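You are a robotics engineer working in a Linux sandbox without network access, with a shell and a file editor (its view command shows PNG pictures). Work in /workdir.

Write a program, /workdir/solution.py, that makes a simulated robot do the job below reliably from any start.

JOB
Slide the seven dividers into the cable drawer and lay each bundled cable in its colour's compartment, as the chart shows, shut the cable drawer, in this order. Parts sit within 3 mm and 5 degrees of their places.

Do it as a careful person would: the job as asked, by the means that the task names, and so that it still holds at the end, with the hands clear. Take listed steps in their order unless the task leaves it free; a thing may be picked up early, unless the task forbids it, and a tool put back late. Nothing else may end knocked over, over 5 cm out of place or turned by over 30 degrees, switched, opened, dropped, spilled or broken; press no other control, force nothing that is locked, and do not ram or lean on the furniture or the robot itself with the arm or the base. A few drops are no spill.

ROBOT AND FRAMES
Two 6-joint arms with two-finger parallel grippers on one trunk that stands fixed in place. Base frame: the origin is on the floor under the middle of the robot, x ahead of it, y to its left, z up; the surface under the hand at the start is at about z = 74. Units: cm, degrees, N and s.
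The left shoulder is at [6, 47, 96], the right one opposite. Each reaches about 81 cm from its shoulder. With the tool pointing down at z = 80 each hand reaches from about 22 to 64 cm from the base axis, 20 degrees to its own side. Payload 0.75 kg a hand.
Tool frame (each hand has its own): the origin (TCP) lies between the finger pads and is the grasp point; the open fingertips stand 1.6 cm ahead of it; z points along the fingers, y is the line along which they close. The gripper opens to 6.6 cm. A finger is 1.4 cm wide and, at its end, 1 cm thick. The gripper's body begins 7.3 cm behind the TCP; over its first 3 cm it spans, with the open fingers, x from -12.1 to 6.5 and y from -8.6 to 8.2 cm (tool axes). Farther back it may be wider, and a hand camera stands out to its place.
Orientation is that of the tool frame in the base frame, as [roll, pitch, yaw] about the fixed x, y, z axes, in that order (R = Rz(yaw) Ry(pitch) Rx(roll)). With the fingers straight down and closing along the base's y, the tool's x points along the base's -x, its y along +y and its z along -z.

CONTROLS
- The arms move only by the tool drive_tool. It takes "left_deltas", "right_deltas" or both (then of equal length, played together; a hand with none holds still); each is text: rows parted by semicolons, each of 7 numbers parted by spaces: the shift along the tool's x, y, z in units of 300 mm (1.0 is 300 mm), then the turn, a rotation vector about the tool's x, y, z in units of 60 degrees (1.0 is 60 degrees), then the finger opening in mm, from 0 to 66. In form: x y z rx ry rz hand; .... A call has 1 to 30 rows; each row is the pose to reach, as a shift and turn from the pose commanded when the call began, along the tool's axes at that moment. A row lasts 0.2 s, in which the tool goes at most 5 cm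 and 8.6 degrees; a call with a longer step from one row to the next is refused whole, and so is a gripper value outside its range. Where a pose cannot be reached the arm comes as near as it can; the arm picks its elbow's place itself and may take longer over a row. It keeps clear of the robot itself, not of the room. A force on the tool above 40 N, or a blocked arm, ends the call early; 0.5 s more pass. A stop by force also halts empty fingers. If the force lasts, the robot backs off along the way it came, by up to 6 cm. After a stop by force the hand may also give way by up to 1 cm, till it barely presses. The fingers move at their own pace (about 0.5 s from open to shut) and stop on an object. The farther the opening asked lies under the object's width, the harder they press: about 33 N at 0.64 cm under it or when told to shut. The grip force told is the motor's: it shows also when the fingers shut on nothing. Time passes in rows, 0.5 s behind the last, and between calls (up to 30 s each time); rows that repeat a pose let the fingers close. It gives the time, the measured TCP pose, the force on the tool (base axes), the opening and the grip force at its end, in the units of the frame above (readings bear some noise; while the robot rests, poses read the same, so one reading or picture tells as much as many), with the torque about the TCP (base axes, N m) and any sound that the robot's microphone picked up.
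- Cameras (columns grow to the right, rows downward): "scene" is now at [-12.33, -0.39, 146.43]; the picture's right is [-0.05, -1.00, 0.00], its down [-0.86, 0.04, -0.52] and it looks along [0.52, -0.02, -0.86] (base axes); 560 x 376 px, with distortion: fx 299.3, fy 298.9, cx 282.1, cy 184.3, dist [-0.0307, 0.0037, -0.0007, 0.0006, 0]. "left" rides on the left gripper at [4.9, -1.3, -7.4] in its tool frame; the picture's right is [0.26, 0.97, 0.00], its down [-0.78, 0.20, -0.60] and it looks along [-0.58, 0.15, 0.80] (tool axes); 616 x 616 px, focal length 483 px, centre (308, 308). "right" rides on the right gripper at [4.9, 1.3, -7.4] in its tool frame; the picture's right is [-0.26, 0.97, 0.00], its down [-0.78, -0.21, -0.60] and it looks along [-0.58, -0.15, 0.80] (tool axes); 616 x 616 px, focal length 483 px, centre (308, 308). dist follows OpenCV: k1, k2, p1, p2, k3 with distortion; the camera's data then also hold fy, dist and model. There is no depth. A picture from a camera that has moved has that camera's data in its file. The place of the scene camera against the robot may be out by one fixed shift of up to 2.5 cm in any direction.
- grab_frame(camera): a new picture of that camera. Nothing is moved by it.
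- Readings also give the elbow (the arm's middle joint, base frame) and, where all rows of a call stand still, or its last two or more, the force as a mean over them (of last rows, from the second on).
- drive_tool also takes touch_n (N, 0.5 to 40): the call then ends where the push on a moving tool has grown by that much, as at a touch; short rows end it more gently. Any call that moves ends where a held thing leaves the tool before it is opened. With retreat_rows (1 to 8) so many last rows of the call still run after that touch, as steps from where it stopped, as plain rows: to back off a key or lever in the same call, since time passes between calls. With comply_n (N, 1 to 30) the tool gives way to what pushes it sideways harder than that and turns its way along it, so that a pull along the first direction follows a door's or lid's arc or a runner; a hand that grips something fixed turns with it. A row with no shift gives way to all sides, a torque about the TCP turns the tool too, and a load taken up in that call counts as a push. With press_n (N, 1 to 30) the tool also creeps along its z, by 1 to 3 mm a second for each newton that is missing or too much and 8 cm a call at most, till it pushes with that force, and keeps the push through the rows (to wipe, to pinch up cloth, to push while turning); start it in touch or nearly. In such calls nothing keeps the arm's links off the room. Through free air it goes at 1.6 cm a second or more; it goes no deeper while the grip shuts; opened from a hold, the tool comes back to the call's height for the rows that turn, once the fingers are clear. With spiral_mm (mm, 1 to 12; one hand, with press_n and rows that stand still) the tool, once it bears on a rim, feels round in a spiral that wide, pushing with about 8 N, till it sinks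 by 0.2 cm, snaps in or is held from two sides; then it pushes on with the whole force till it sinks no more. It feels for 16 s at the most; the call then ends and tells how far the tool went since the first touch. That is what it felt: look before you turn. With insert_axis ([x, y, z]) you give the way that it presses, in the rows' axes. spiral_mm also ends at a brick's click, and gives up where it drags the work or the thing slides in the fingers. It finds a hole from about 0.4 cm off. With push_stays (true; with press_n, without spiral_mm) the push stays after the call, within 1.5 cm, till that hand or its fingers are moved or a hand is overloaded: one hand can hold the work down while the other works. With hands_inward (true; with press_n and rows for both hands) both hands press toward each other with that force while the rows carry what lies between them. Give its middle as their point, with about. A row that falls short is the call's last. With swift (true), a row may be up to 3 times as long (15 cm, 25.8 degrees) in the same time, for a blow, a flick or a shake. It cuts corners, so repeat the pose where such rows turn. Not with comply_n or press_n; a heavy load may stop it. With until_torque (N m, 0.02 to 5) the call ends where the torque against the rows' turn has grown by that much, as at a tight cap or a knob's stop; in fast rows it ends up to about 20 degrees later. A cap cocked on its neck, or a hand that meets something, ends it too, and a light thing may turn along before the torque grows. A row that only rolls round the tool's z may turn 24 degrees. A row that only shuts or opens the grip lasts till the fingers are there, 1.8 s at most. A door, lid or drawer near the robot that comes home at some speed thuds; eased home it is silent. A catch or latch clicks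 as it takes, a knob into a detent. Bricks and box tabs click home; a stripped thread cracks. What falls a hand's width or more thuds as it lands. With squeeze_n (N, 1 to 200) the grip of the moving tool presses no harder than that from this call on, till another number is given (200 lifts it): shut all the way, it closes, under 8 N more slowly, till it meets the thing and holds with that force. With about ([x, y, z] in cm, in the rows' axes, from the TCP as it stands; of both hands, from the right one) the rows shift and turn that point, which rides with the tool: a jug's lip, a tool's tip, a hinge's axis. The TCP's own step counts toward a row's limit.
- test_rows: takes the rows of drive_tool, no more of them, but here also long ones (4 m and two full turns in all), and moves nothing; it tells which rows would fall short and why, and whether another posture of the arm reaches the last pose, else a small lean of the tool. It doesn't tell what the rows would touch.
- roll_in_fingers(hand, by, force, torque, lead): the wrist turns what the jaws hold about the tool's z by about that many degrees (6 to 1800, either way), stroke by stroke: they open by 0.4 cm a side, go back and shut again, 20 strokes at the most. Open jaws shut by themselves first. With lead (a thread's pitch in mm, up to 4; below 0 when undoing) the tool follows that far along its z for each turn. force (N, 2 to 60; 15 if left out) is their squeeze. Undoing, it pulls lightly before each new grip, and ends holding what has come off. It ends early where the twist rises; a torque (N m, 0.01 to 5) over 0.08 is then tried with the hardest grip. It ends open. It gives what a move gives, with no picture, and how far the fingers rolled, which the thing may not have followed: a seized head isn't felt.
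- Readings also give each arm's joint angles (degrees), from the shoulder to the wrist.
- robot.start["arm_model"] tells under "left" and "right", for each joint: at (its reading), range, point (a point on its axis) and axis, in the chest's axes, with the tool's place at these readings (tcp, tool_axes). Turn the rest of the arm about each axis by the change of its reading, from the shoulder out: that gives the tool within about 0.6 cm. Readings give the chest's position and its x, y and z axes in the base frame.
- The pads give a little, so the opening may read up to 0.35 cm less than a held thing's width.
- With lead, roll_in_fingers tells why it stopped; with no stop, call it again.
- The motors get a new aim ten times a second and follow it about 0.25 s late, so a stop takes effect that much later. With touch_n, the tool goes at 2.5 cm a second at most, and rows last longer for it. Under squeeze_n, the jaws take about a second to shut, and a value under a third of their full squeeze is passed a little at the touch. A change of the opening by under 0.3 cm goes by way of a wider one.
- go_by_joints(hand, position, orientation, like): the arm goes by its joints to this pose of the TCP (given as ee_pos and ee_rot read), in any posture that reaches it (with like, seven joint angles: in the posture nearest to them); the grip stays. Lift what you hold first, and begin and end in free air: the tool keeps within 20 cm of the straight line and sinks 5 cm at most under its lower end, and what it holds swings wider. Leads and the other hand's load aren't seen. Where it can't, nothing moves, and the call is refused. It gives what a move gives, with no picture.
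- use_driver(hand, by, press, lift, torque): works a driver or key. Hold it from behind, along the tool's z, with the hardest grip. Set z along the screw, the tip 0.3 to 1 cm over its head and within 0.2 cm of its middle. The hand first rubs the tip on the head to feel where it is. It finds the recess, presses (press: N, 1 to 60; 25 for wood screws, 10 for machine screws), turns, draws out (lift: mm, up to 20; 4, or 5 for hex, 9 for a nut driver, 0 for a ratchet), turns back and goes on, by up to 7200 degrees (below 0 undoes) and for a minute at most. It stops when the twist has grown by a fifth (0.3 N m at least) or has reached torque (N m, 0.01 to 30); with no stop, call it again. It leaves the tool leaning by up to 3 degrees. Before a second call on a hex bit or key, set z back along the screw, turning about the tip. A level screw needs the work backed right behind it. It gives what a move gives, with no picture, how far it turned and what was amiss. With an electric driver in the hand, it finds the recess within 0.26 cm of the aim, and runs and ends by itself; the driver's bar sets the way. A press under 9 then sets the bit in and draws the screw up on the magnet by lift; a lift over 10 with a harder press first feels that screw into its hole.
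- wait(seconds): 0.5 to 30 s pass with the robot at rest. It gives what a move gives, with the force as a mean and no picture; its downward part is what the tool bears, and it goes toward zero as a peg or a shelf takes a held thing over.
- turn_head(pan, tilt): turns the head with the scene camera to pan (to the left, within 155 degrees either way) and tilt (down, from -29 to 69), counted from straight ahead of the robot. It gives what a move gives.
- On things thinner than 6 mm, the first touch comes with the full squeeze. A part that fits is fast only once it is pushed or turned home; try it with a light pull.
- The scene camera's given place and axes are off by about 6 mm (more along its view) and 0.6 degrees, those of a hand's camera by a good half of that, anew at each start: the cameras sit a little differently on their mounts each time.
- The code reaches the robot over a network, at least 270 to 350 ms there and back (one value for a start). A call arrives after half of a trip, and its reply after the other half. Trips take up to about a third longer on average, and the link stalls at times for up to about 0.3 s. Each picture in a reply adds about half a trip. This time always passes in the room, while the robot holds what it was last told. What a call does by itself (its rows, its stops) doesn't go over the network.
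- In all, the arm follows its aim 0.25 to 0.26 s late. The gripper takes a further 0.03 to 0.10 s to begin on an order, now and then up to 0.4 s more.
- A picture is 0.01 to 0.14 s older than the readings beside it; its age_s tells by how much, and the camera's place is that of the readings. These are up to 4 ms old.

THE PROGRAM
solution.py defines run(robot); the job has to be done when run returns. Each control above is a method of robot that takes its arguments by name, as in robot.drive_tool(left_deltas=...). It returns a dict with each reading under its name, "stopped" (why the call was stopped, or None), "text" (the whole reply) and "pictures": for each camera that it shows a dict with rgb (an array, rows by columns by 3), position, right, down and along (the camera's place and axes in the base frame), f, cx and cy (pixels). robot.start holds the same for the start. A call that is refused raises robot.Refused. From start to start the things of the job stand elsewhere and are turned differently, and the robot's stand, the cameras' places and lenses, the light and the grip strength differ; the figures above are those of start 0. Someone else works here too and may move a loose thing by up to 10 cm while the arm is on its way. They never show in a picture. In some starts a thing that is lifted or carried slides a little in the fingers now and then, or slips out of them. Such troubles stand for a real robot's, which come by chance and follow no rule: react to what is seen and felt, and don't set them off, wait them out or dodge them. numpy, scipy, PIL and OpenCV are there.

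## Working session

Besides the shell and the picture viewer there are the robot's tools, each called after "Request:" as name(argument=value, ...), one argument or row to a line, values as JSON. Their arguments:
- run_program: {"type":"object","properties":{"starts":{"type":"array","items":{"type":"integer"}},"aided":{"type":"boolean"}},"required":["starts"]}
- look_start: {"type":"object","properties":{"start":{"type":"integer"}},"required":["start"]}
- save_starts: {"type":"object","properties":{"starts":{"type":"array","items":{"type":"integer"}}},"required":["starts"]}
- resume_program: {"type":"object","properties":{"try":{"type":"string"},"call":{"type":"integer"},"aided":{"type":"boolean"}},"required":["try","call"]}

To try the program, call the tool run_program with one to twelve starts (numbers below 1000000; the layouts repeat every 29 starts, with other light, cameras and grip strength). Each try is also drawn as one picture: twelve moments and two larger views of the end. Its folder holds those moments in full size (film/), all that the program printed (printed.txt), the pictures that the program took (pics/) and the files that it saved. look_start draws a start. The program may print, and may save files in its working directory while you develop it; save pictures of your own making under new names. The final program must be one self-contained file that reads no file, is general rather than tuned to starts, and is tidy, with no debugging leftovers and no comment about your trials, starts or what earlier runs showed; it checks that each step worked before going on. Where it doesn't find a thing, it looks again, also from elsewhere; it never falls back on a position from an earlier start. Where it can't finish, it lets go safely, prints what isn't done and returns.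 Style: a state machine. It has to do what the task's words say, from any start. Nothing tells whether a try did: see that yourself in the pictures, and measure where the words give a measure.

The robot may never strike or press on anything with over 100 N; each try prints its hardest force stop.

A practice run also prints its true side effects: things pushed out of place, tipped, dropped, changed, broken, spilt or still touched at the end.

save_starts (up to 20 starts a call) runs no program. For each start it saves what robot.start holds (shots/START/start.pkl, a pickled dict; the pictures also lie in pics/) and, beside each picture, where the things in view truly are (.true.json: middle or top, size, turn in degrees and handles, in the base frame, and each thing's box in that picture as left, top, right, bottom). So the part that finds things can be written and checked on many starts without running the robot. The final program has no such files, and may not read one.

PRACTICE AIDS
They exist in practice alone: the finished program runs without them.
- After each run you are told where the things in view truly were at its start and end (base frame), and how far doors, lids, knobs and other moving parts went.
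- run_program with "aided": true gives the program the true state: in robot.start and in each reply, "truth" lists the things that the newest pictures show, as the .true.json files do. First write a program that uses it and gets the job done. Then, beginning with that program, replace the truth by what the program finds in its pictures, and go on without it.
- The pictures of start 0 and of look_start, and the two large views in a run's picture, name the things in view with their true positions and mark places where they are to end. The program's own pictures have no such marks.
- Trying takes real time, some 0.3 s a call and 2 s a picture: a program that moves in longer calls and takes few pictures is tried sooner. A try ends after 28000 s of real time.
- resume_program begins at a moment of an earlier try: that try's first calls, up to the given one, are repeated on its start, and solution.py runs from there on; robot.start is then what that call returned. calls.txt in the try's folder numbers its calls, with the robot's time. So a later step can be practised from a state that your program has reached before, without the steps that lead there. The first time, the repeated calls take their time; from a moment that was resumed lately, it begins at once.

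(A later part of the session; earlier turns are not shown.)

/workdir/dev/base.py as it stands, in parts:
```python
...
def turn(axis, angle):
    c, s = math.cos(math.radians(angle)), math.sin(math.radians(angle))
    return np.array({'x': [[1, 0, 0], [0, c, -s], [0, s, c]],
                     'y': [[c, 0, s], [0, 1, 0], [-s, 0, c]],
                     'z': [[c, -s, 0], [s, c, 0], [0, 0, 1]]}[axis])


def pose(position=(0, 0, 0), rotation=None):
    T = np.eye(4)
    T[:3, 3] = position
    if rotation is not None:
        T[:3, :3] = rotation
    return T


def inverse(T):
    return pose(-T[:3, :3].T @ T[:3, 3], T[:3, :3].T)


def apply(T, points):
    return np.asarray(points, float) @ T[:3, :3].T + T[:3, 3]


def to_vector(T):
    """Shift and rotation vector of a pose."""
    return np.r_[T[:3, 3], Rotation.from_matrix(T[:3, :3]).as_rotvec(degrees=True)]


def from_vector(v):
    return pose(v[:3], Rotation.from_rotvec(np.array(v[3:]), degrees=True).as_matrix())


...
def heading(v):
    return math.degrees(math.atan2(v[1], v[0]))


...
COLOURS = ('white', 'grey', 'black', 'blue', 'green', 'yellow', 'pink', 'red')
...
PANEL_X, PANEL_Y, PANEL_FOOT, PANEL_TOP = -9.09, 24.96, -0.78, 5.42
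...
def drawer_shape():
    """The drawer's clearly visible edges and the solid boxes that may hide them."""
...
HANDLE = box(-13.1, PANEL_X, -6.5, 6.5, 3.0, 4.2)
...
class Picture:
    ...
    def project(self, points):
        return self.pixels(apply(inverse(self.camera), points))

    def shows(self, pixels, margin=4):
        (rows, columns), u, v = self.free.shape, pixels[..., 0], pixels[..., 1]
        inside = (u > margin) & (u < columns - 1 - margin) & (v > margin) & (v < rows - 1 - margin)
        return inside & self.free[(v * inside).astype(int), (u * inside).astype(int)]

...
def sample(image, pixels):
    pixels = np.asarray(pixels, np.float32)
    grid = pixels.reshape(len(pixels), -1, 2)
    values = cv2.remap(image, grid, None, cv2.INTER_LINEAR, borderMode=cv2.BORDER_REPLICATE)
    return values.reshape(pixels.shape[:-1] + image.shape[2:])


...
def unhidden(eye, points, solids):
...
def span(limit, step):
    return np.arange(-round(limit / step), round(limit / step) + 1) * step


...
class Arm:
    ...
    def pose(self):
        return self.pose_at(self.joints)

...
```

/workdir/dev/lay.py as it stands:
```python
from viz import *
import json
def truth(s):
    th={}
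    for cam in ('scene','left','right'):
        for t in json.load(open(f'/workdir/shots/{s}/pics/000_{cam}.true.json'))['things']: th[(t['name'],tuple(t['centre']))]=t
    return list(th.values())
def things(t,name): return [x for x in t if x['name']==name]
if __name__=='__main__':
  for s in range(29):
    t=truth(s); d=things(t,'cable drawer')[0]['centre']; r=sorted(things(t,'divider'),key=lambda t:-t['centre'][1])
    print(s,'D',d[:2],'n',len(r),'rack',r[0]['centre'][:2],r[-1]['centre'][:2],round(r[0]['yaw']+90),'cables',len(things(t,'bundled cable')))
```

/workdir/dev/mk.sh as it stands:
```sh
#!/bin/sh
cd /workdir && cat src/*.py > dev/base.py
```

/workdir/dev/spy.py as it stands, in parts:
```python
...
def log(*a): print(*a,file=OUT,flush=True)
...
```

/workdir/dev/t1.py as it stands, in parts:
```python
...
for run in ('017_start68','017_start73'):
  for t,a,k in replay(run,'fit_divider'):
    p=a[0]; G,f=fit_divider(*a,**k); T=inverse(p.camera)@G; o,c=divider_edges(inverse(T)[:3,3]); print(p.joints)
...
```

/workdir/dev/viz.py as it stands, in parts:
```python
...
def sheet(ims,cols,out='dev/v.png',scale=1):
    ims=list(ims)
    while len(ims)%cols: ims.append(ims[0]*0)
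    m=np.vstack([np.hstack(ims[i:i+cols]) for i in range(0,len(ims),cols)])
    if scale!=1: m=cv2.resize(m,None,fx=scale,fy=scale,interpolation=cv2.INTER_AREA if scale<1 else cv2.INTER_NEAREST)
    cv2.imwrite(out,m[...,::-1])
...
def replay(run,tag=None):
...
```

View /workdir/dev/v.png

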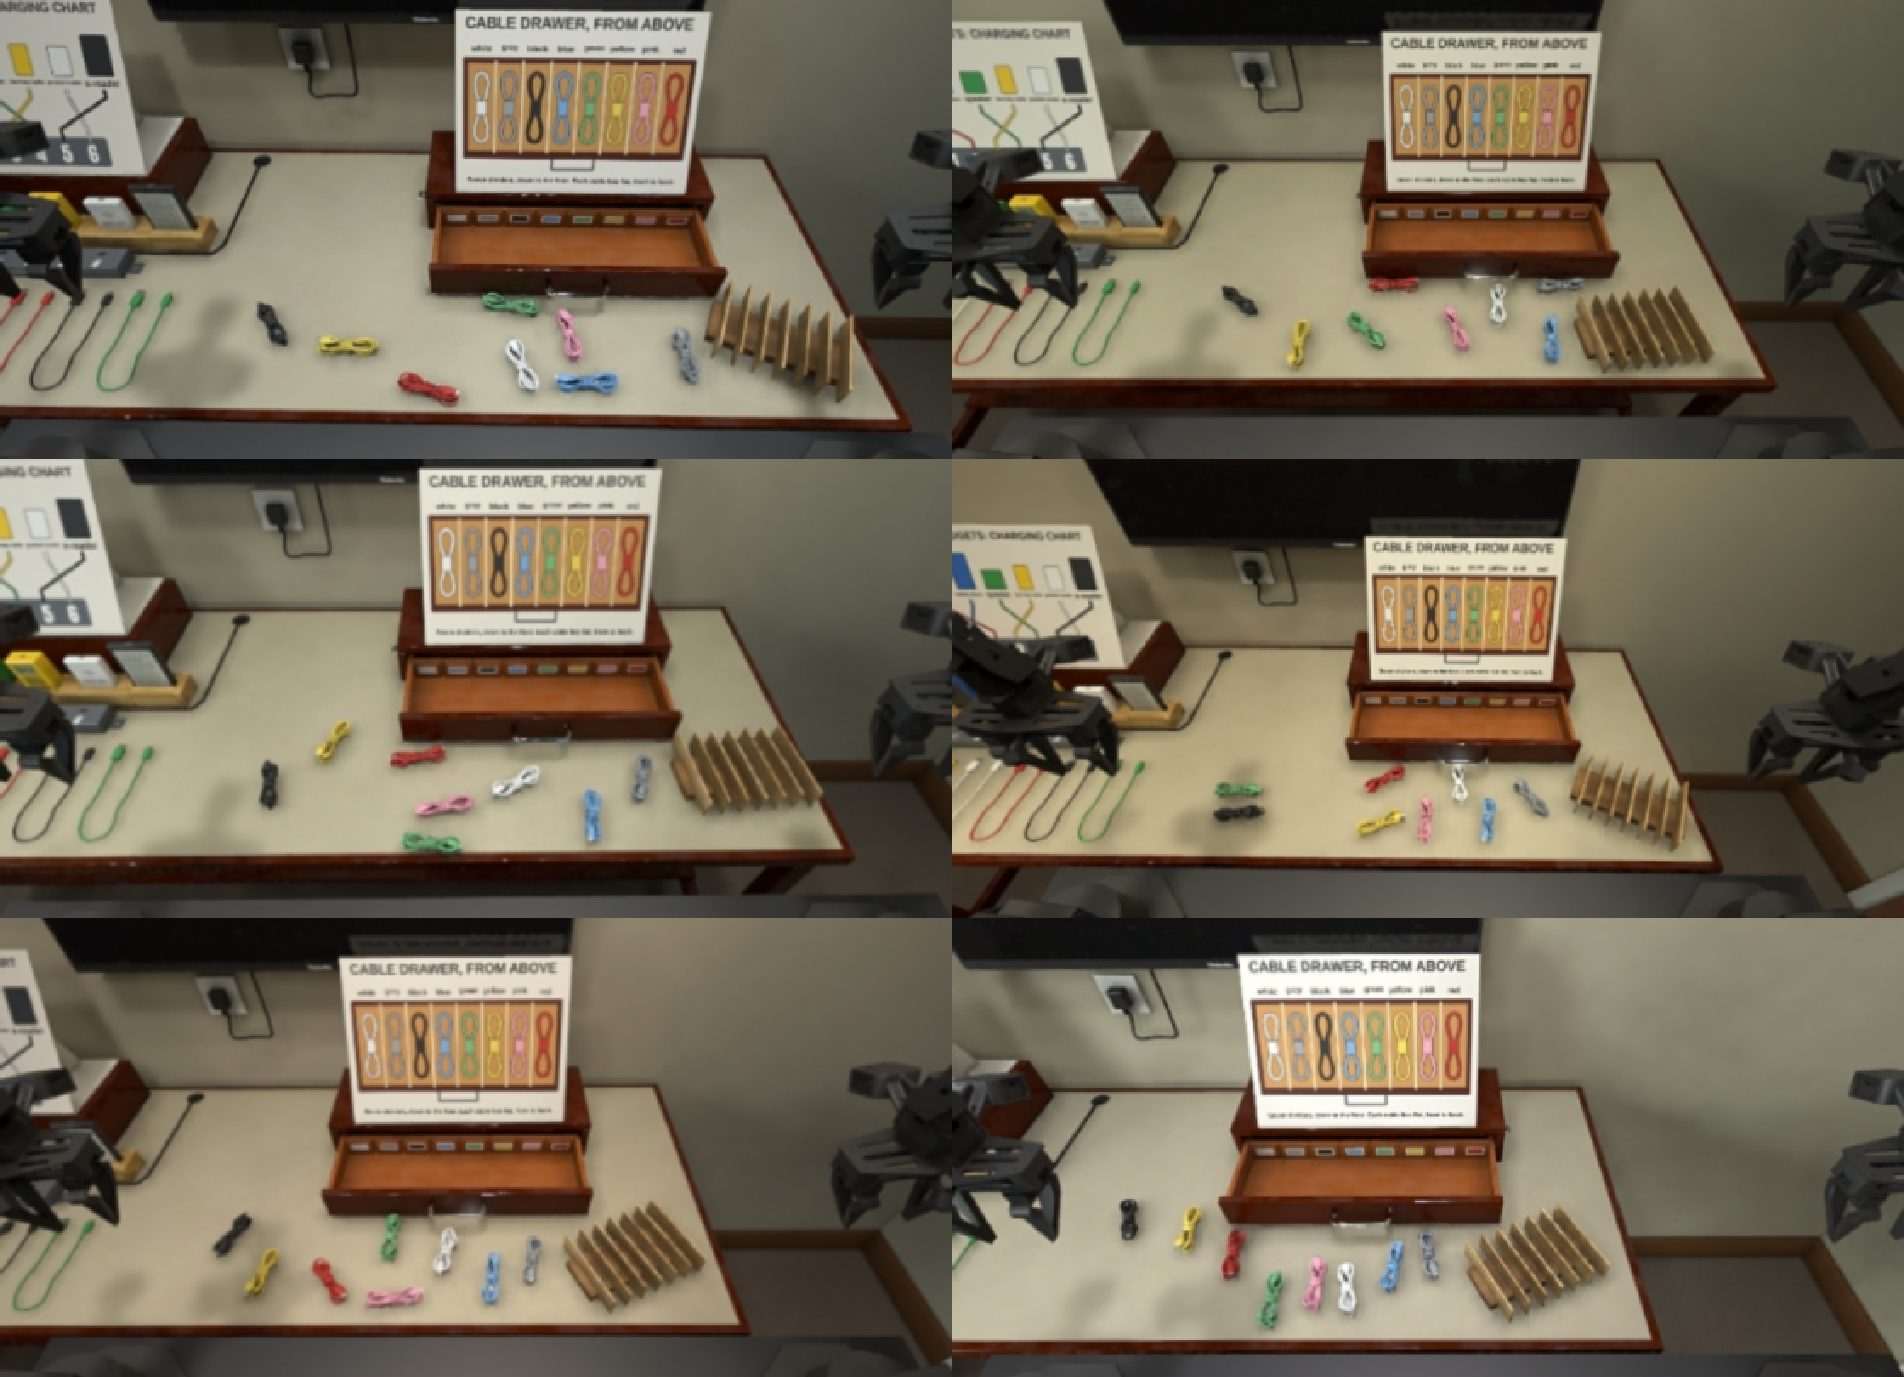

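```bash
cd /workdir && cat > dev/t_sc0.py <<'E'
import sys; sys.path.insert(0,'/workdir/dev')
from viz import *
ims=[]
for s in (30,33,46,73):
    for t,a,k in replay(f'017_start{s}','cable'):
        p=a[0]; im=np.clip(p.rgb,0,255).astype(np.uint8).copy(); c=p.project(np.array(a[2]['centre'])); cv2.circle(im,tuple(int(x) for x in c),4,(255,0,255),-1); ims.append(im)
print(len(ims))
sheet(ims,8,'/workdir/dev/v.png',.39)
E
python3 dev/t_sc0.py
```

```text
32
```

View /workdir/dev/v.png

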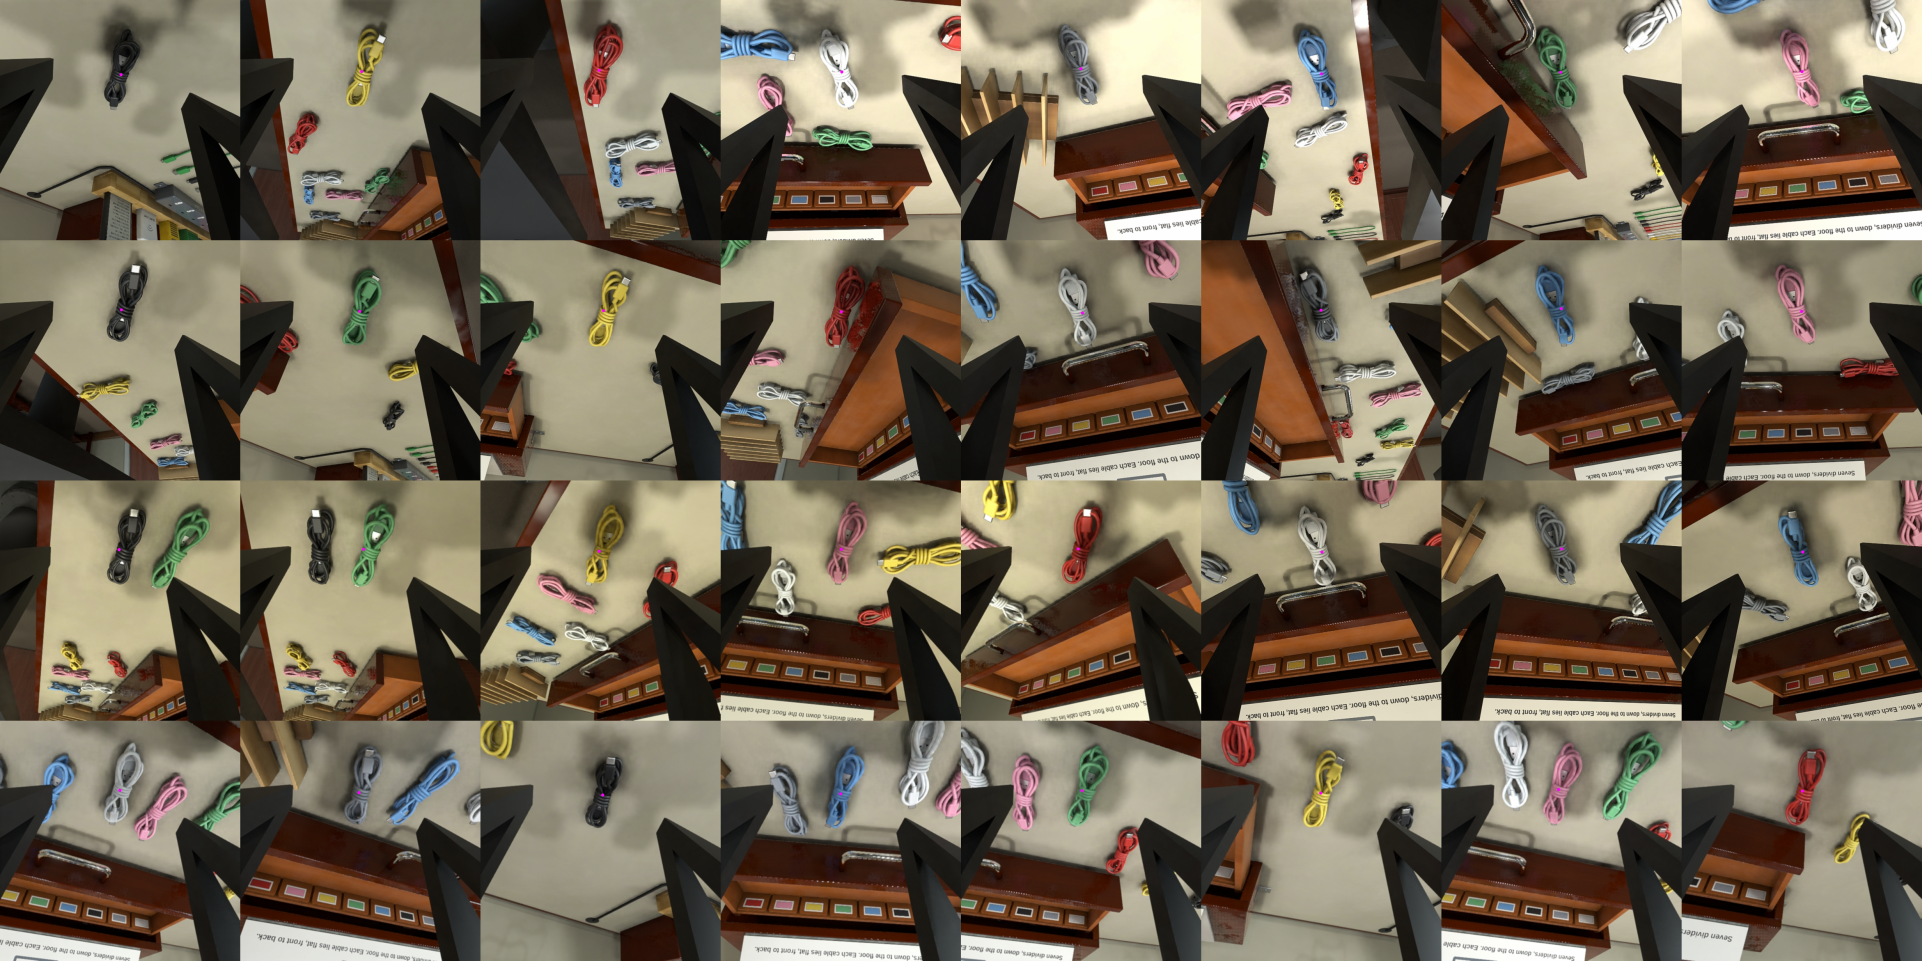

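```bash
cd /workdir && cat > dev/t_col.py <<'E'
import sys; sys.path.insert(0,'/workdir/dev')
from viz import *
from lay import things
def feat(rgb,tab):
    l=np.log((rgb+6)/(tab+6)); return np.stack([l.mean(-1),l[...,0]-l[...,1],l[...,2]-l[...,1]],-1)
def patch(p,c,yaw,hx,hy,z):
    g=np.stack(np.meshgrid(np.linspace(-hx,hx,21),np.linspace(-hy,hy,7),[0]),-1).reshape(-1,3); return sample(p.rgb,p.project(apply(pose([c[0],c[1],z],turn('z',yaw)),g)))
S={}
for s in (30,33,42,46,68,73):
    for t,a,k in replay(f'017_start{s}'):
        if t not in('scene','cable'): continue
        p=a[0]; g=np.stack(np.meshgrid(np.arange(25,50,.5),np.arange(-50,50,.5),[74]),-1).reshape(-1,3); uv=p.project(g); uv=uv[p.shows(uv)&(apply(inverse(p.camera),g)[:,2]>3)]; v=sample(p.rgb,uv); v=v[v.sum(1)>np.median(v.sum(1))]; tab=np.median(v,0)
        if t=='scene':
            print(s,tab,'cam err?')
            for i,c in enumerate(things(p.truth,'bundled cable')): S.setdefault((t,i),[]).append(np.percentile(feat(patch(p,c['centre'],c['yaw'],3.5,.6,75.4),tab),[25,50,75],axis=0))
            d=things(p.truth,'cable drawer')[0]['centre']; S.setdefault((t,'floor'),[]).append(np.percentile(feat(patch(p,[d[0]+4,d[1]],90,18,2,75.8),tab),[25,50,75],axis=0))
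            r=things(p.truth,'divider'); S.setdefault((t,'rack'),[]).append(np.percentile(feat(patch(p,np.mean([x['centre'] for x in r],0),r[0]['yaw'],8,3,77.5),tab),[25,50,75],axis=0))
        else:
            c=a[2]; S.setdefault((t,a[1]),[]).append(np.percentile(feat(patch(p,c['centre'],c['yaw'],3.5,.6,75.4),tab),[25,50,75],axis=0))
for k,v in sorted(S.items(),key=str):
    v=np.array(v); print(k,'med',v[:,1].mean(0),'sd',v[:,1].std(0),'iqr',(v[:,2]-v[:,0]).mean(0))
E
python3 dev/t_col.py
```

```text
30 [183.27 178.67 155.71] cam err?
33 [179.55 170.17 137.18] cam err?
42 [188.44 180.01 151.04] cam err?
46 [195.86 181.14 142.96] cam err?
68 [184.14 168.79 140.45] cam err?
73 [178.17 168.61 146.64] cam err?
('cable', 0) med [-0.11 -0.05  0.12] sd [0.12 0.01 0.01] iqr [0.4  0.01 0.02]
('cable', 1) med [-0.73 -0.07  0.16] sd [0.18 0.01 0.01] iqr [0.51 0.02 0.02]
('cable', 2) med [-1.28 -0.04  0.13] sd [0.07 0.   0.02] iqr [0.59 0.03 0.06]
('cable', 3) med [-0.61 -0.36  0.39] sd [0.09 0.01 0.01] iqr [0.44 0.1  0.06]
('cable', 4) med [-0.62 -0.45 -0.2 ] sd [0.15 0.02 0.  ] iqr [0.5  0.13 0.08]
('cable', 5) med [-0.41  0.07 -0.65] sd [0.18 0.01 0.03] iqr [0.47 0.03 0.17]
('cable', 6) med [-0.38  0.35  0.25] sd [0.15 0.03 0.01] iqr [0.49 0.09 0.03]
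('cable', 7) med [-1.03  0.97  0.02] sd [0.18 0.06 0.01] iqr [0.52 0.27 0.08]
('scene', 'floor') med [-0.74  0.49 -0.49] sd [0.04 0.01 0.01] iqr [0.12 0.03 0.09]
('scene', 'rack') med [-0.79  0.17 -0.25] sd [0.16 0.03 0.04] iqr [0.34 0.06 0.09]
('scene', 0) med [ 0.08 -0.05  0.12] sd [0.06 0.   0.01] iqr [0.22 0.01 0.03]
('scene', 1) med [-0.26 -0.06  0.13] sd [0.13 0.02 0.05] iqr [0.16 0.03 0.05]
('scene', 2) med [-0.88 -0.02  0.04] sd [0.27 0.01 0.03] iqr [0.43 0.02 0.06]
('scene', 3) med [-0.16 -0.26  0.29] sd [0.12 0.1  0.11] iqr [0.17 0.11 0.1 ]
('scene', 4) med [-0.28 -0.25 -0.11] sd [0.15 0.16 0.06] iqr [0.18 0.12 0.06]
('scene', 5) med [-0.26  0.05 -0.41] sd [0.22 0.03 0.24] iqr [0.19 0.02 0.15]
('scene', 6) med [-0.03  0.23  0.19] sd [0.06 0.08 0.06] iqr [0.15 0.1  0.06]
('scene', 7) med [-0.57  0.53  0.02] sd [0.23 0.32 0.02] iqr [0.29 0.26 0.02]
```

```bash
cd /workdir && cat > dev/t_sc0.py <<'E'
import sys; sys.path.insert(0,'/workdir/dev')
from viz import *
from lay import things
ims=[]
for s in (30,33,42,46,68,73):
    for t,a,k in replay(f'017_start{s}','fit_divider'):
        p=a[0]; im=np.clip(p.rgb*1.1,0,255).astype(np.uint8).copy(); ims.append(im); print(things(p.truth,'slotted block'), set(x['name'] for x in p.truth))
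sheet(ims,3,'/workdir/dev/v.png',1)
E
python3 dev/t_sc0.py
```

```text
[] {'divider', 'cable drawer', 'bundled cable'}
[] {'divider', 'cable drawer', 'bundled cable'}
[] {'divider', 'cable drawer', 'bundled cable'}
[] {'divider', 'cable drawer', 'bundled cable'}
[] {'divider', 'cable drawer', 'bundled cable'}
[] {'divider', 'cable drawer', 'bundled cable'}
```

View /workdir/dev/v.png

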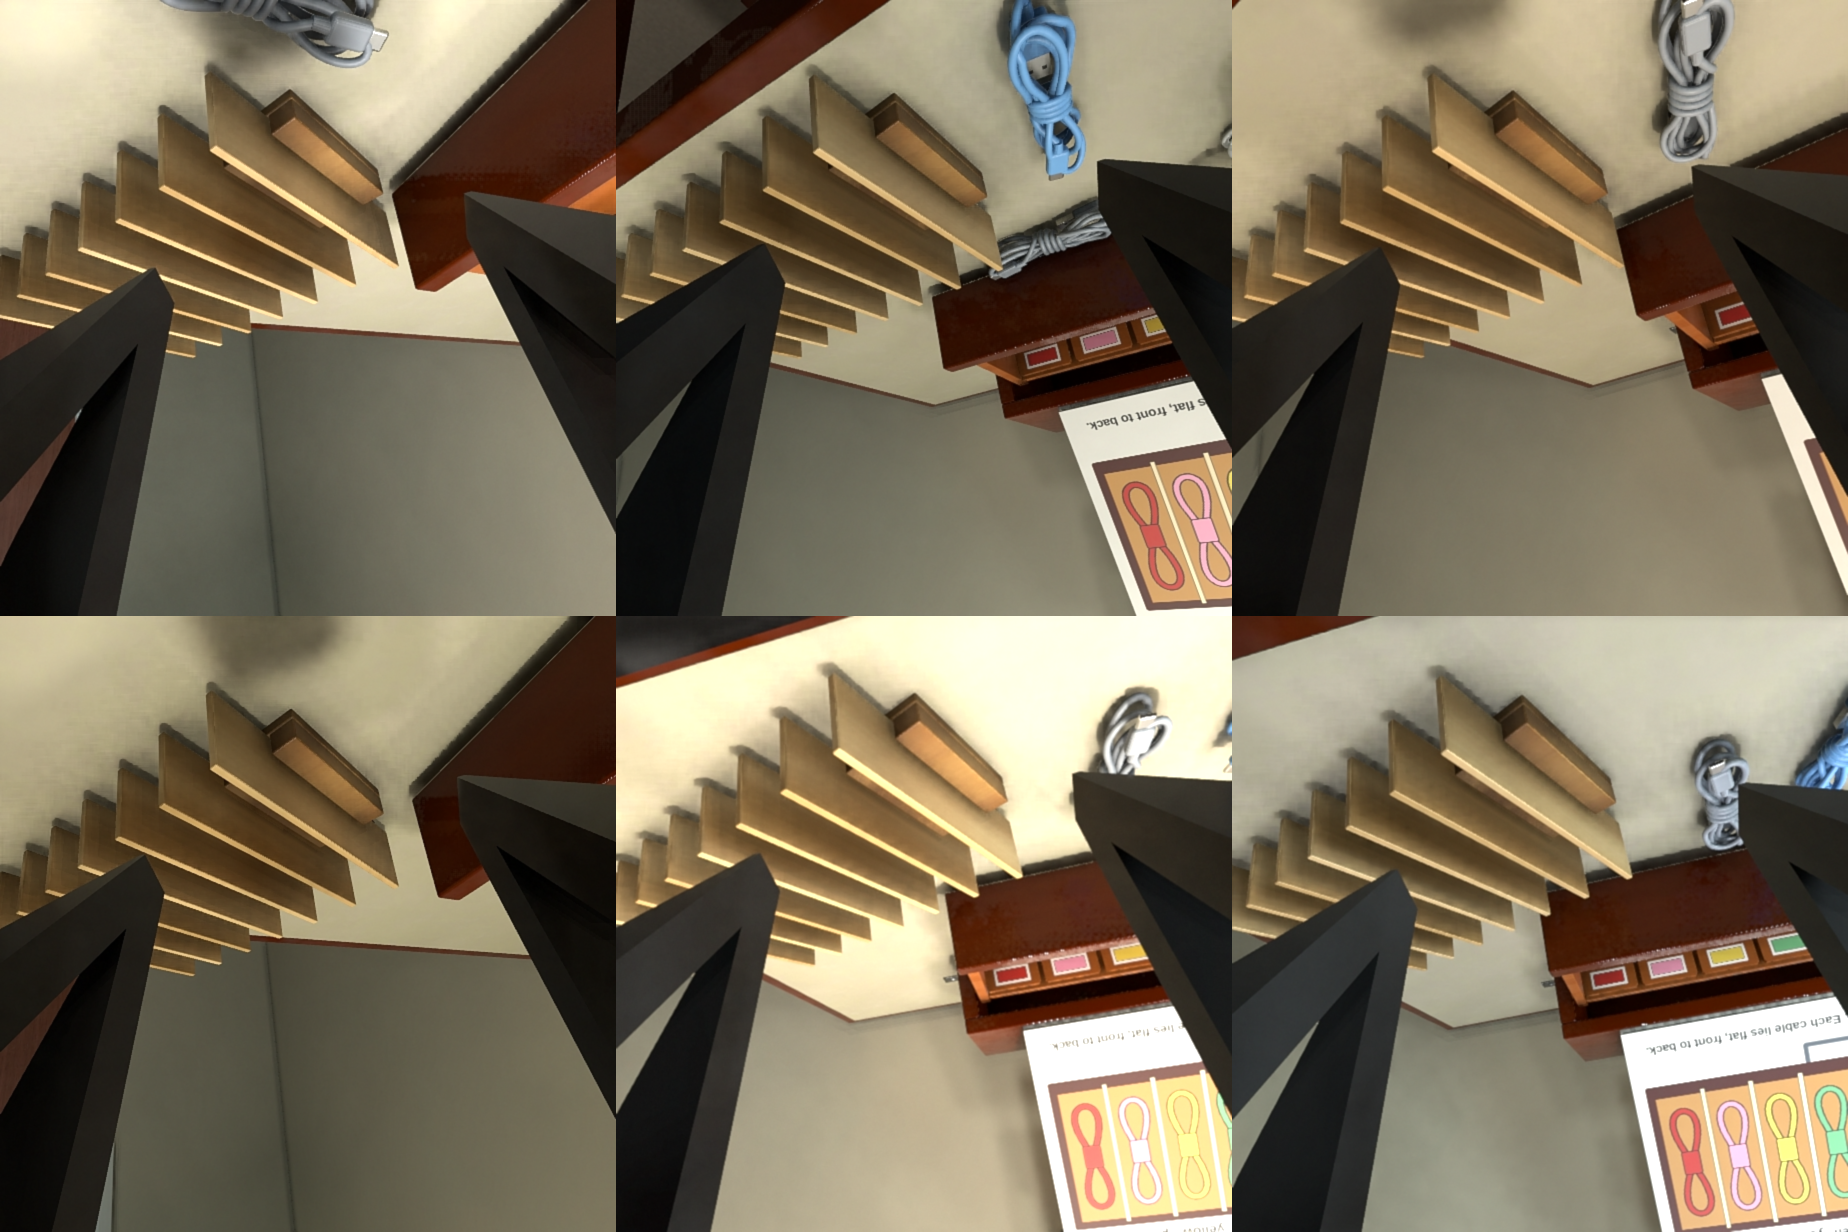

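```bash
cd /workdir && cat > dev/t_sil.py <<'E'
import sys; sys.path.insert(0,'/workdir/dev')
from viz import *
ims=[]
for s in (30,33,42,46,68,73):
    for t,a,k in replay(f'017_start{s}','cable'):
        p=a[0]; c=a[2]
        g=np.stack(np.meshgrid(np.arange(-7,7,.06),np.arange(-3.5,3.5,.06),[0]),-1)[:,:,0]
        im=sample(p.rgb,p.project(apply(pose(c['centre'],turn('z',c['yaw'])),g))).clip(0,255).astype(np.uint8).copy()
        cv2.rectangle(im,(int(1.9/.06),int(2/.06)),(int(12.1/.06),int(5/.06)),(255,0,255),1); ims.append((a[1],im))
ims.sort(key=lambda x:x[0])
sheet([i for _,i in ims],6,'/workdir/dev/v.png',1.3)
E
python3 dev/t_sil.py
```

```text
(no output)
```

View /workdir/dev/v.png

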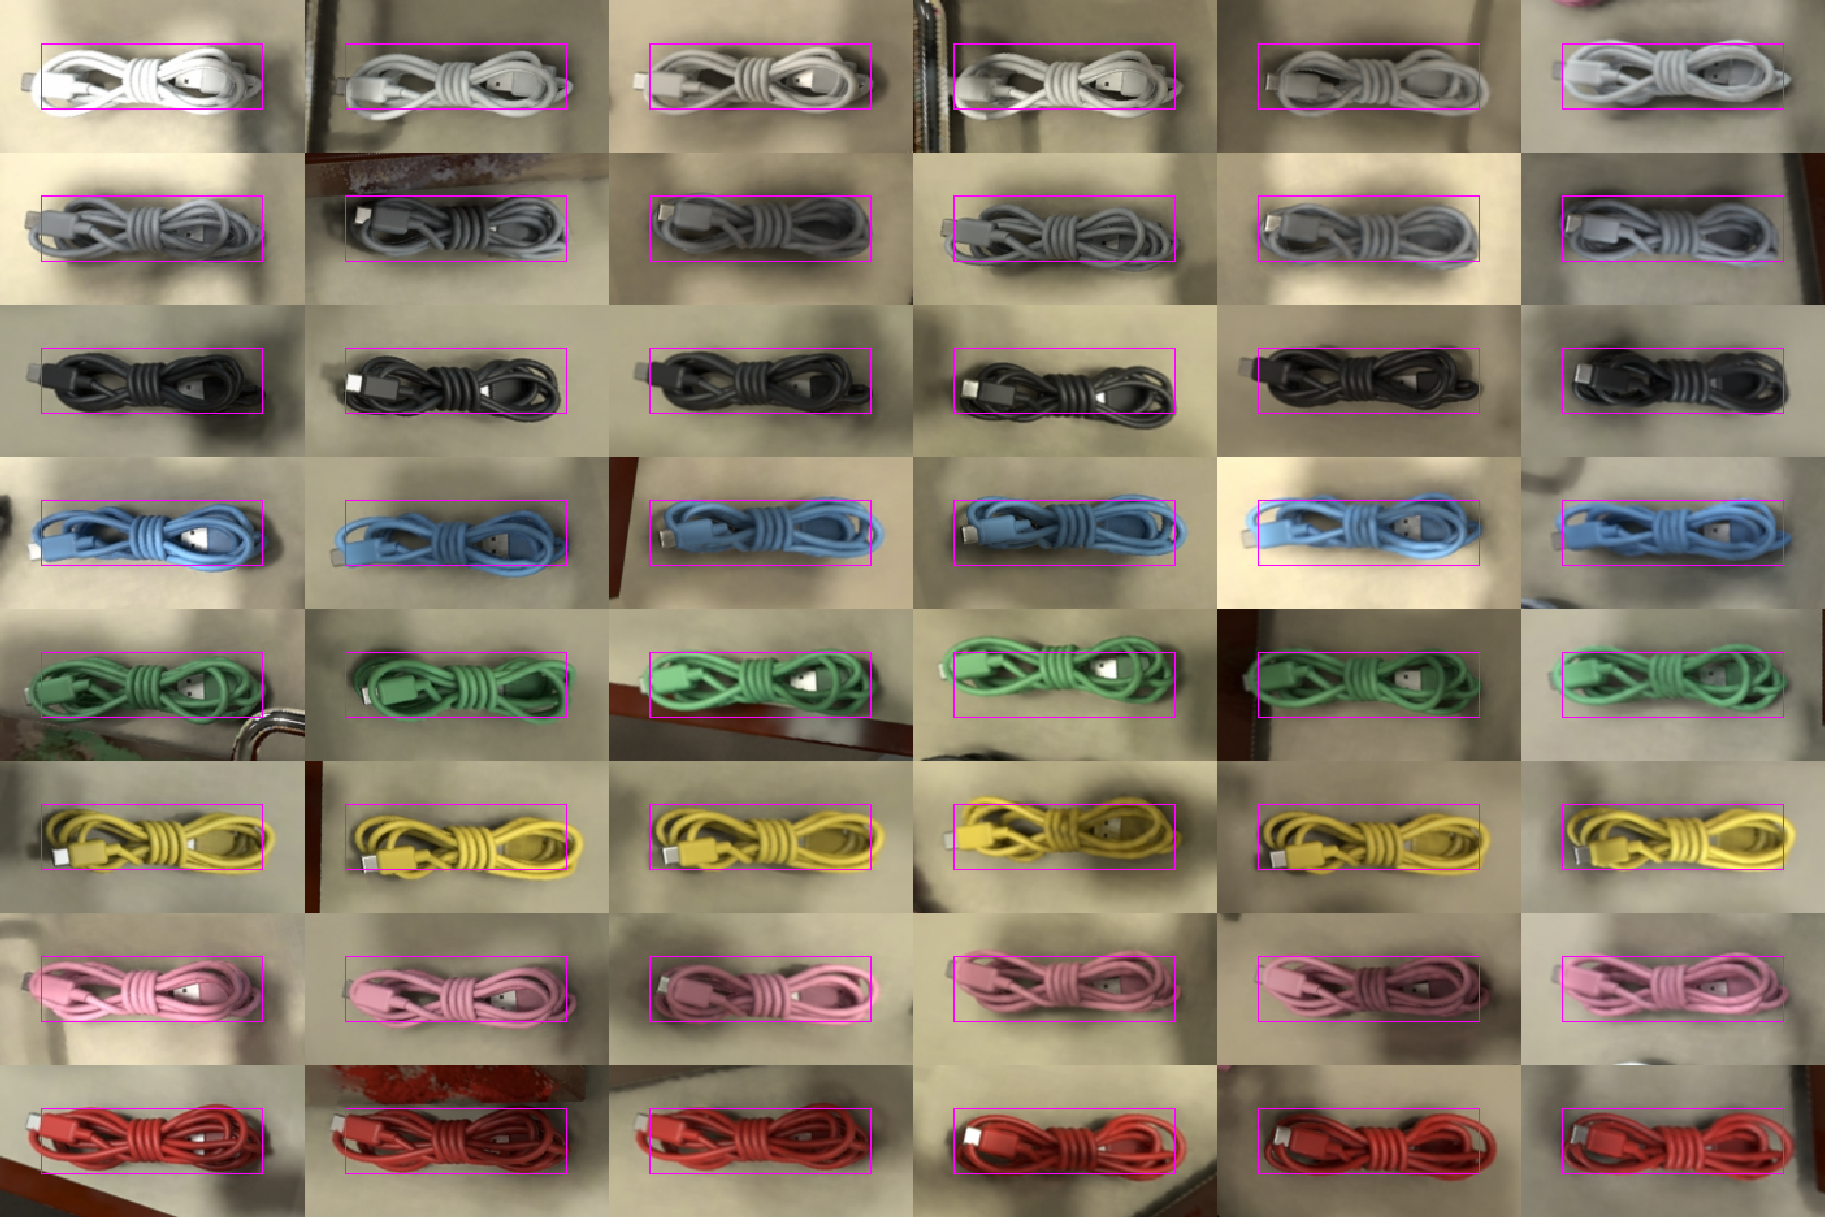

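```bash
cd /workdir && cat > dev/t_col2.py <<'E'
import sys; sys.path.insert(0,'/workdir/dev')
from viz import *
from lay import things
def feat(rgb):
    l=np.log(rgb+6); return np.stack([l.mean(-1),l[...,0]-l[...,1],l[...,2]-l[...,1]],-1)
def patch(p,T,hx,hy):
    g=np.stack(np.meshgrid(np.linspace(-hx,hx,31),np.linspace(-hy,hy,9),[0]),-1).reshape(-1,3); uv=p.project(apply(T,g)); return sample(p.rgb,uv[p.shows(uv)]) if p.shows(uv).sum()>30 else np.full((1,3),np.nan)
for s in (30,68,73):
    for t,a,k in replay(f'017_start{s}'):
        if t not in('cable','fit_divider'): continue
        p=a[0]; g=np.stack(np.meshgrid(np.arange(25,50,.5),np.arange(-50,50,.5),[74]),-1).reshape(-1,3); uv=p.project(g); uv=uv[p.shows(uv)&(apply(inverse(p.camera),g)[:,2]>3)]; v=sample(p.rgb,uv); v=v[v.sum(1)>np.median(v.sum(1))]; tab=feat(np.median(v,0))
        if t=='cable':
            D=a[3]; c=a[2]; ring=np.concatenate([patch(p,pose([*c['centre'][:2],74],turn('z',c['yaw']))@pose([0,y,0]),3,.3) for y in(-2.3,2.3)])
            print(s,p.file[-9:-4],tab,'near',np.median(feat(ring),0)-tab,'panel',np.median(feat(patch(p,D@pose([PANEL_X,0,2.5],turn('y',90)@turn('z',90)),22,1.5)),0)-tab,'rim',np.median(feat(patch(p,pose([22.5,0,74],turn('z',90)),40,.3)),0)-tab)
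        else: print(s,'face',np.median(feat(patch(p,a[1]@pose([0,.2,1],turn('x',90)),6,.4)),0)-tab,'top',np.median(feat(patch(p,a[1]@pose([0,0,2]),6,.05)),0)-tab,'block',np.median(feat(patch(p,a[1]@pose([0,1,-.8]),2.5,.3)),0)-tab)
E
python3 dev/t_col2.py
```

```text
30 _left [ 5.07  0.02 -0.15] near [-0.11  0.    0.  ] panel [nan nan nan] rim [nan nan nan]
30 _left [ 5.1   0.02 -0.14] near [-0.05  0.   -0.01] panel [-1.11  0.09 -0.09] rim [-1.23  0.32 -0.05]
30 _left [ 5.17  0.02 -0.13] near [-0.01  0.01  0.  ] panel [nan nan nan] rim [-1.28  0.3  -0.05]
30 right [ 5.41  0.05 -0.15] near [-0.14 -0.    0.  ] panel [-1.74  0.46 -0.22] rim [nan nan nan]
30 right [ 5.41  0.05 -0.16] near [-0.21 -0.    0.01] panel [-1.65  0.52 -0.23] rim [nan nan nan]
30 right [ 5.35  0.05 -0.15] near [-0.29 -0.01  0.02] panel [nan nan nan] rim [-1.18  0.2  -0.01]
30 right [ 5.31  0.05 -0.15] near [-0.44 -0.01 -0.  ] panel [-1.19  0.09 -0.08] rim [nan nan nan]
30 right [ 5.35  0.06 -0.14] near [-0.33  0.01 -0.02] panel [-1.74  0.44 -0.2 ] rim [nan nan nan]
30 face [-0.54  0.15 -0.19] top [ 0.06  0.11 -0.16] block [-0.4   0.23 -0.28]
68 _left [ 4.93  0.07 -0.19] near [-0.18  0.02 -0.03] panel [-1.75  0.54 -0.28] rim [nan nan nan]
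68 _left [ 4.99  0.08 -0.21] near [-0.28  0.01 -0.01] panel [nan nan nan] rim [nan nan nan]
68 _left [ 4.94  0.08 -0.2 ] near [-0.23 -0.   -0.02] panel [-1.7   0.59 -0.36] rim [nan nan nan]
68 _left [ 4.96  0.08 -0.2 ] near [-0.15  0.   -0.02] panel [nan nan nan] rim [nan nan nan]
68 _left [ 4.96  0.08 -0.2 ] near [-0.16  0.01  0.01] panel [-1.51  0.47 -0.23] rim [-1.14  0.38 -0.05]
68 _left [ 5.05  0.08 -0.2 ] near [-0.4   0.03 -0.  ] panel [nan nan nan] rim [-0.94  0.04  0.04]
68 right [ 5.33  0.07 -0.19] near [-0.21  0.    0.  ] panel [-1.64  0.56 -0.28] rim [nan nan nan]
68 right [ 5.42  0.07 -0.18] near [-0.22 -0.    0.01] panel [-1.67  0.54 -0.25] rim [nan nan nan]
68 face [-0.23  0.07 -0.14] top [-0.79  0.19 -0.19] block [-0.56  0.21 -0.24]
73 _left [ 5.12  0.04 -0.1 ] near [-0.23 -0.   -0.02] panel [-1.56  0.64 -0.38] rim [nan nan nan]
73 _left [ 4.97  0.01 -0.1 ] near [-0.19  0.02 -0.03] panel [-1.62  0.64 -0.34] rim [nan nan nan]
73 _left [ 5.01  0.03 -0.15] near [-0.16  0.    0.02] panel [nan nan nan] rim [nan nan nan]
73 _left [ 5.11  0.04 -0.09] near [-0.19 -0.02 -0.01] panel [-1.65  0.61 -0.34] rim [nan nan nan]
73 _left [ 5.17  0.04 -0.11] near [-0.2  -0.02 -0.02] panel [-1.61  0.67 -0.42] rim [nan nan nan]
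73 _left [ 5.05  0.04 -0.15] near [-0.04 -0.   -0.01] panel [nan nan nan] rim [nan nan nan]
73 _left [ 5.21  0.03 -0.12] near [-0.22  0.01 -0.  ] panel [-1.58  0.65 -0.38] rim [nan nan nan]
73 _left [ 5.04  0.04 -0.12] near [-0.12  0.02 -0.01] panel [-1.63  0.69 -0.47] rim [nan nan nan]
73 face [-0.13  0.08 -0.19] top [-0.1   0.13 -0.18] block [-0.43  0.22 -0.28]
```

```bash
cd /workdir && cat > src/f_z_colour.py <<'E'
# ------------------------------------------------------------------ seeing things by their colour

# Log brightness, red over green and blue over green, each against the table top.
TONES = {'table': (-0.1, 0, 0), 'lining': (-0.7, 0.49, -0.49), 'wood': (-0.4, 0.15, -0.23), 'case': (-1.7, 0.55, -0.25),
         'rim': (-1.3, 0.3, -0.05), 'neutral': (-0.5, -0.05, 0.13), 'blue': (-0.4, -0.33, 0.36), 'green': (-0.45, -0.4, -0.19),
         'yellow': (-0.3, 0.07, -0.6), 'pink': (-0.2, 0.32, 0.24), 'red': (-0.85, 0.9, 0.02)}
NEUTRALS = {'white': 0.15, 'grey': -0.35, 'black': -1.1}
USUAL_TABLE = np.array([5.1, 0.05, -0.16])
CABLE = np.array([10.2, 3.0, 2.3])


def tones_of(rgb):
    shades = np.log(rgb + 6)
    return np.stack([shades.mean(-1), shades[..., 0] - shades[..., 1], shades[..., 2] - shades[..., 1]], -1)


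class Plan:
    """A picture laid out on the xy plane of a frame, with the kind of surface that shows in each cell."""

    def __init__(self, picture, frame, half_x, half_y, step, hiding=()):
        self.frame, self.step = frame, step
        self.cells = np.stack(np.meshgrid(span(half_x, step), span(half_y, step), [0.0]), -1)[:, :, 0]
        points = apply(frame, self.cells)
        pixels = picture.project(points)
        self.known = picture.shows(pixels)
        for T, solids in hiding:
            self.known[self.known] = unhidden(apply(inverse(T), picture.camera[:3, 3]),
                                              apply(inverse(T), points[self.known]), solids)
        tones, table = tones_of(sample(picture.rgb, pixels)), USUAL_TABLE
        for tolerance in (0.12, 0.06):
            bare = self.known & (np.abs(tones - table) < [1, tolerance, tolerance]).all(-1)
            table = np.median(tones[bare], axis=0) if bare.sum() > 0.2 * self.known.sum() > 0 else table
        self.tones = tones - table
        self.kinds = np.argmin([np.square((self.tones - tone) * [0.08, 1, 1]).sum(-1) for tone in TONES.values()], axis=0)

    def mask(self, kind):
        return self.known & (self.kinds == list(TONES).index(kind))

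    def patch(self, T, length, width):
        """The cells under a rounded rectangle with this pose in the world."""
        local = apply(inverse(T) @ self.frame, self.cells)
        return np.abs(2 * local[..., 0] / length) ** 6 + np.abs(2 * local[..., 1] / width) ** 3 < 1

    def match(self, mask, length, width, angles):
        """The pose of the rounded rectangle that covers most of the mask and least else, and its score."""
        gains = (mask - 0.35 * self.known).astype(np.float32)
        reach = span(max(length, width) / 2 + self.step, self.step)
        cells = np.stack(np.meshgrid(reach, reach), -1)
        best = (-np.inf, None)
        for angle in angles:
            local = np.abs(cells @ turn('z', angle)[:2, :2]) / [length / 2, width / 2]
            kernel = (1 / (1 + (local[..., 0] ** 6 + local[..., 1] ** 3) ** 4)).astype(np.float32)
            scores = cv2.filter2D(gains, -1, kernel / kernel.sum(), borderType=cv2.BORDER_CONSTANT) / 0.65
            if scores.max() > best[0]:
                best = (scores.max(), pose(self.cells.reshape(-1, 3)[scores.argmax()], turn('z', angle)))
        return self.frame @ best[1], best[0]


def cable_kind(colour):
    return 'neutral' if colour in NEUTRALS else colour


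def fit_cable(picture, guess, colour, reach=2.5, swing=24, hiding=()):
    """The pose of a cable that lies near the guess, in the same plane, and how well it shows."""
    plan = Plan(picture, guess, CABLE[0] / 2 + reach + 1, CABLE[1] / 2 + reach + 3, 0.08, hiding)
    mask = plan.mask(cable_kind(colour))
    rough = plan.match(mask, 10.6, 2.9, span(swing, 6))[0]
    return plan.match(mask, 10.6, 2.9, heading((inverse(guess) @ rough)[:3, 0]) + span(4, 1))


def find_cables(picture, level, half_x, half_y, hiding=()):
    """The poses of the cables that lie about this level, by colour."""
    plan, found, neutrals = Plan(picture, level, half_x, half_y, 0.3, hiding), {}, []
    for colour in COLOURS:
        T, score = plan.match(plan.mask(cable_kind(colour)), 10.4, 2.8, range(0, 180, 6))
        log('  cable', colour, T[:2, 3], round(heading(T[:3, 0])), round(score, 2))  #dbg
        if score > 0.33:
            inside, around = plan.patch(T, 9, 2.0), plan.patch(T, 14, 7) & ~plan.patch(T, 12, 4.5)
            if colour in NEUTRALS:
                light = np.concatenate([plan.tones[around & plan.mask(kind), 0] - TONES[kind][0] for kind in ('table', 'lining')])
                neutrals.append((T, np.median(plan.tones[inside, 0]) - np.median(np.append(light, 0))))
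            else:
                found[colour] = T
            plan.kinds[plan.patch(T, 12, 4.5)] = -1
    misfits = np.subtract.outer([shade for _, shade in neutrals], list(NEUTRALS.values())) ** 2
    log('  neutrals', [round(shade, 2) for _, shade in neutrals])  #dbg
    found.update({list(NEUTRALS)[k]: neutrals[i][0] for i, k in zip(*linear_sum_assignment(misfits))})
    return found


E
sh dev/mk.sh; cat > dev/t_cab.py <<'E'
import sys,time; sys.path.insert(0,'/workdir/dev')
from viz import *
base.log=lambda *a: None
E=[]
for s in (30,33,42,46,68,73):
    for t,a,k in replay(f'017_start{s}','cable'):
        p=a[0]; c=a[2]; D=a[3]; G=pose(c['centre'],turn('z',c['yaw'])); t0=time.time()
        T,sc=fit_cable(p,G@from_vector([.7,-.8,0,0,0,8]),COLOURS[a[1]],hiding=[(D,drawer_shape()[1]+[HANDLE])]); v=to_vector(inverse(G)@T); E.append(np.r_[v[[0,1,5]],sc,time.time()-t0]); print(s,COLOURS[a[1]],E[-1])
print(np.mean(E,0),np.std(E,0))
E
python3 dev/t_cab.py
```

```text
30 black [-0.31  0.03  1.    0.42  0.41]
30 yellow [0.4  0.21 2.   0.56 0.37]
30 red [-0.2  -0.12  1.    0.57  0.3 ]
30 white [-0.5   0.24 -1.    0.63  0.35]
30 grey [-0.4   0.1   1.    0.65  0.3 ]
30 blue [-0.08  0.14  1.    0.54  0.26]
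30 green [-0.41  0.18 -1.    0.52  0.32]
30 pink [-0.4   0.1   1.    0.63  0.33]
33 black [-0.19  0.37  2.    0.48  0.33]
33 green [0.41 0.13 1.   0.66 0.32]
33 yellow [0.6  0.48 2.   0.59 0.28]
33 red [-0.2  -0.12  1.    0.59  0.29]
33 white [-0.11  0.38 -1.    0.62  0.3 ]
33 grey [ 0.2  -0.14  2.    0.62  0.31]
33 blue [-0.28  0.44  1.    0.5   0.31]
33 pink [0.3  0.35 1.   0.59 0.33]
42 black [-0.31  0.03  1.    0.42  0.31]
42 green [-0.03 -0.18  1.    0.62  0.32]
42 yellow [0.41 0.13 2.   0.58 0.34]
42 pink [0.32 0.2  1.   0.63 0.29]
42 red [-0.19 -0.2   0.    0.58  0.3 ]
42 white [-0.5   0.24 -1.    0.53  0.29]
42 grey [ 0.05 -0.16  2.    0.62  0.33]
42 blue [ 0.54 -0.26  1.    0.54  0.33]
46 black [0.17 0.66 2.   0.41 0.35]
46 green [-0.27 -0.78  2.    0.61  0.34]
46 yellow [ 0.08 -0.4   1.    0.57  0.33]
46 pink [-0.01 -0.33  1.    0.6   0.3 ]
46 red [0.23 0.26 1.   0.53 0.35]
46 white [-0.2   0.45 -1.    0.6   0.33]
46 grey [-0.2   0.45  2.    0.64  0.32]
46 blue [ 0.49 -0.43  2.    0.55  0.34]
68 white [0.37 0.37 1.   0.63 0.34]
68 black [-0.44 -0.15  1.    0.42  0.42]
68 green [-0.27 -0.21  2.    0.61  0.41]
68 yellow [0.39 0.29 2.   0.58 0.41]
68 pink [ 0.2  -0.14  1.    0.61  0.36]
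68 red [0.56 0.23 1.   0.56 0.32]
68 grey [0.06 0.32 2.   0.63 0.36]
68 blue [-0.25 -0.37  1.    0.5   0.43]
73 white [-0.11 -0.19 -1.    0.64  0.3 ]
73 grey [-0.17  0.21  3.    0.66  0.33]
73 black [0.34 0.04 2.   0.46 0.29]
73 blue [-0.03 -0.18  1.    0.51  0.3 ]
73 green [-0.25 -0.37  1.    0.61  0.35]
73 yellow [0.42 0.05 1.   0.58 0.43]
73 pink [-0.11 -0.19  1.    0.65  0.39]
73 red [0.24 0.19 1.   0.55 0.4 ]
[0.01 0.05 1.06 0.57 0.34] [0.31 0.29 0.94 0.07 0.04]
```

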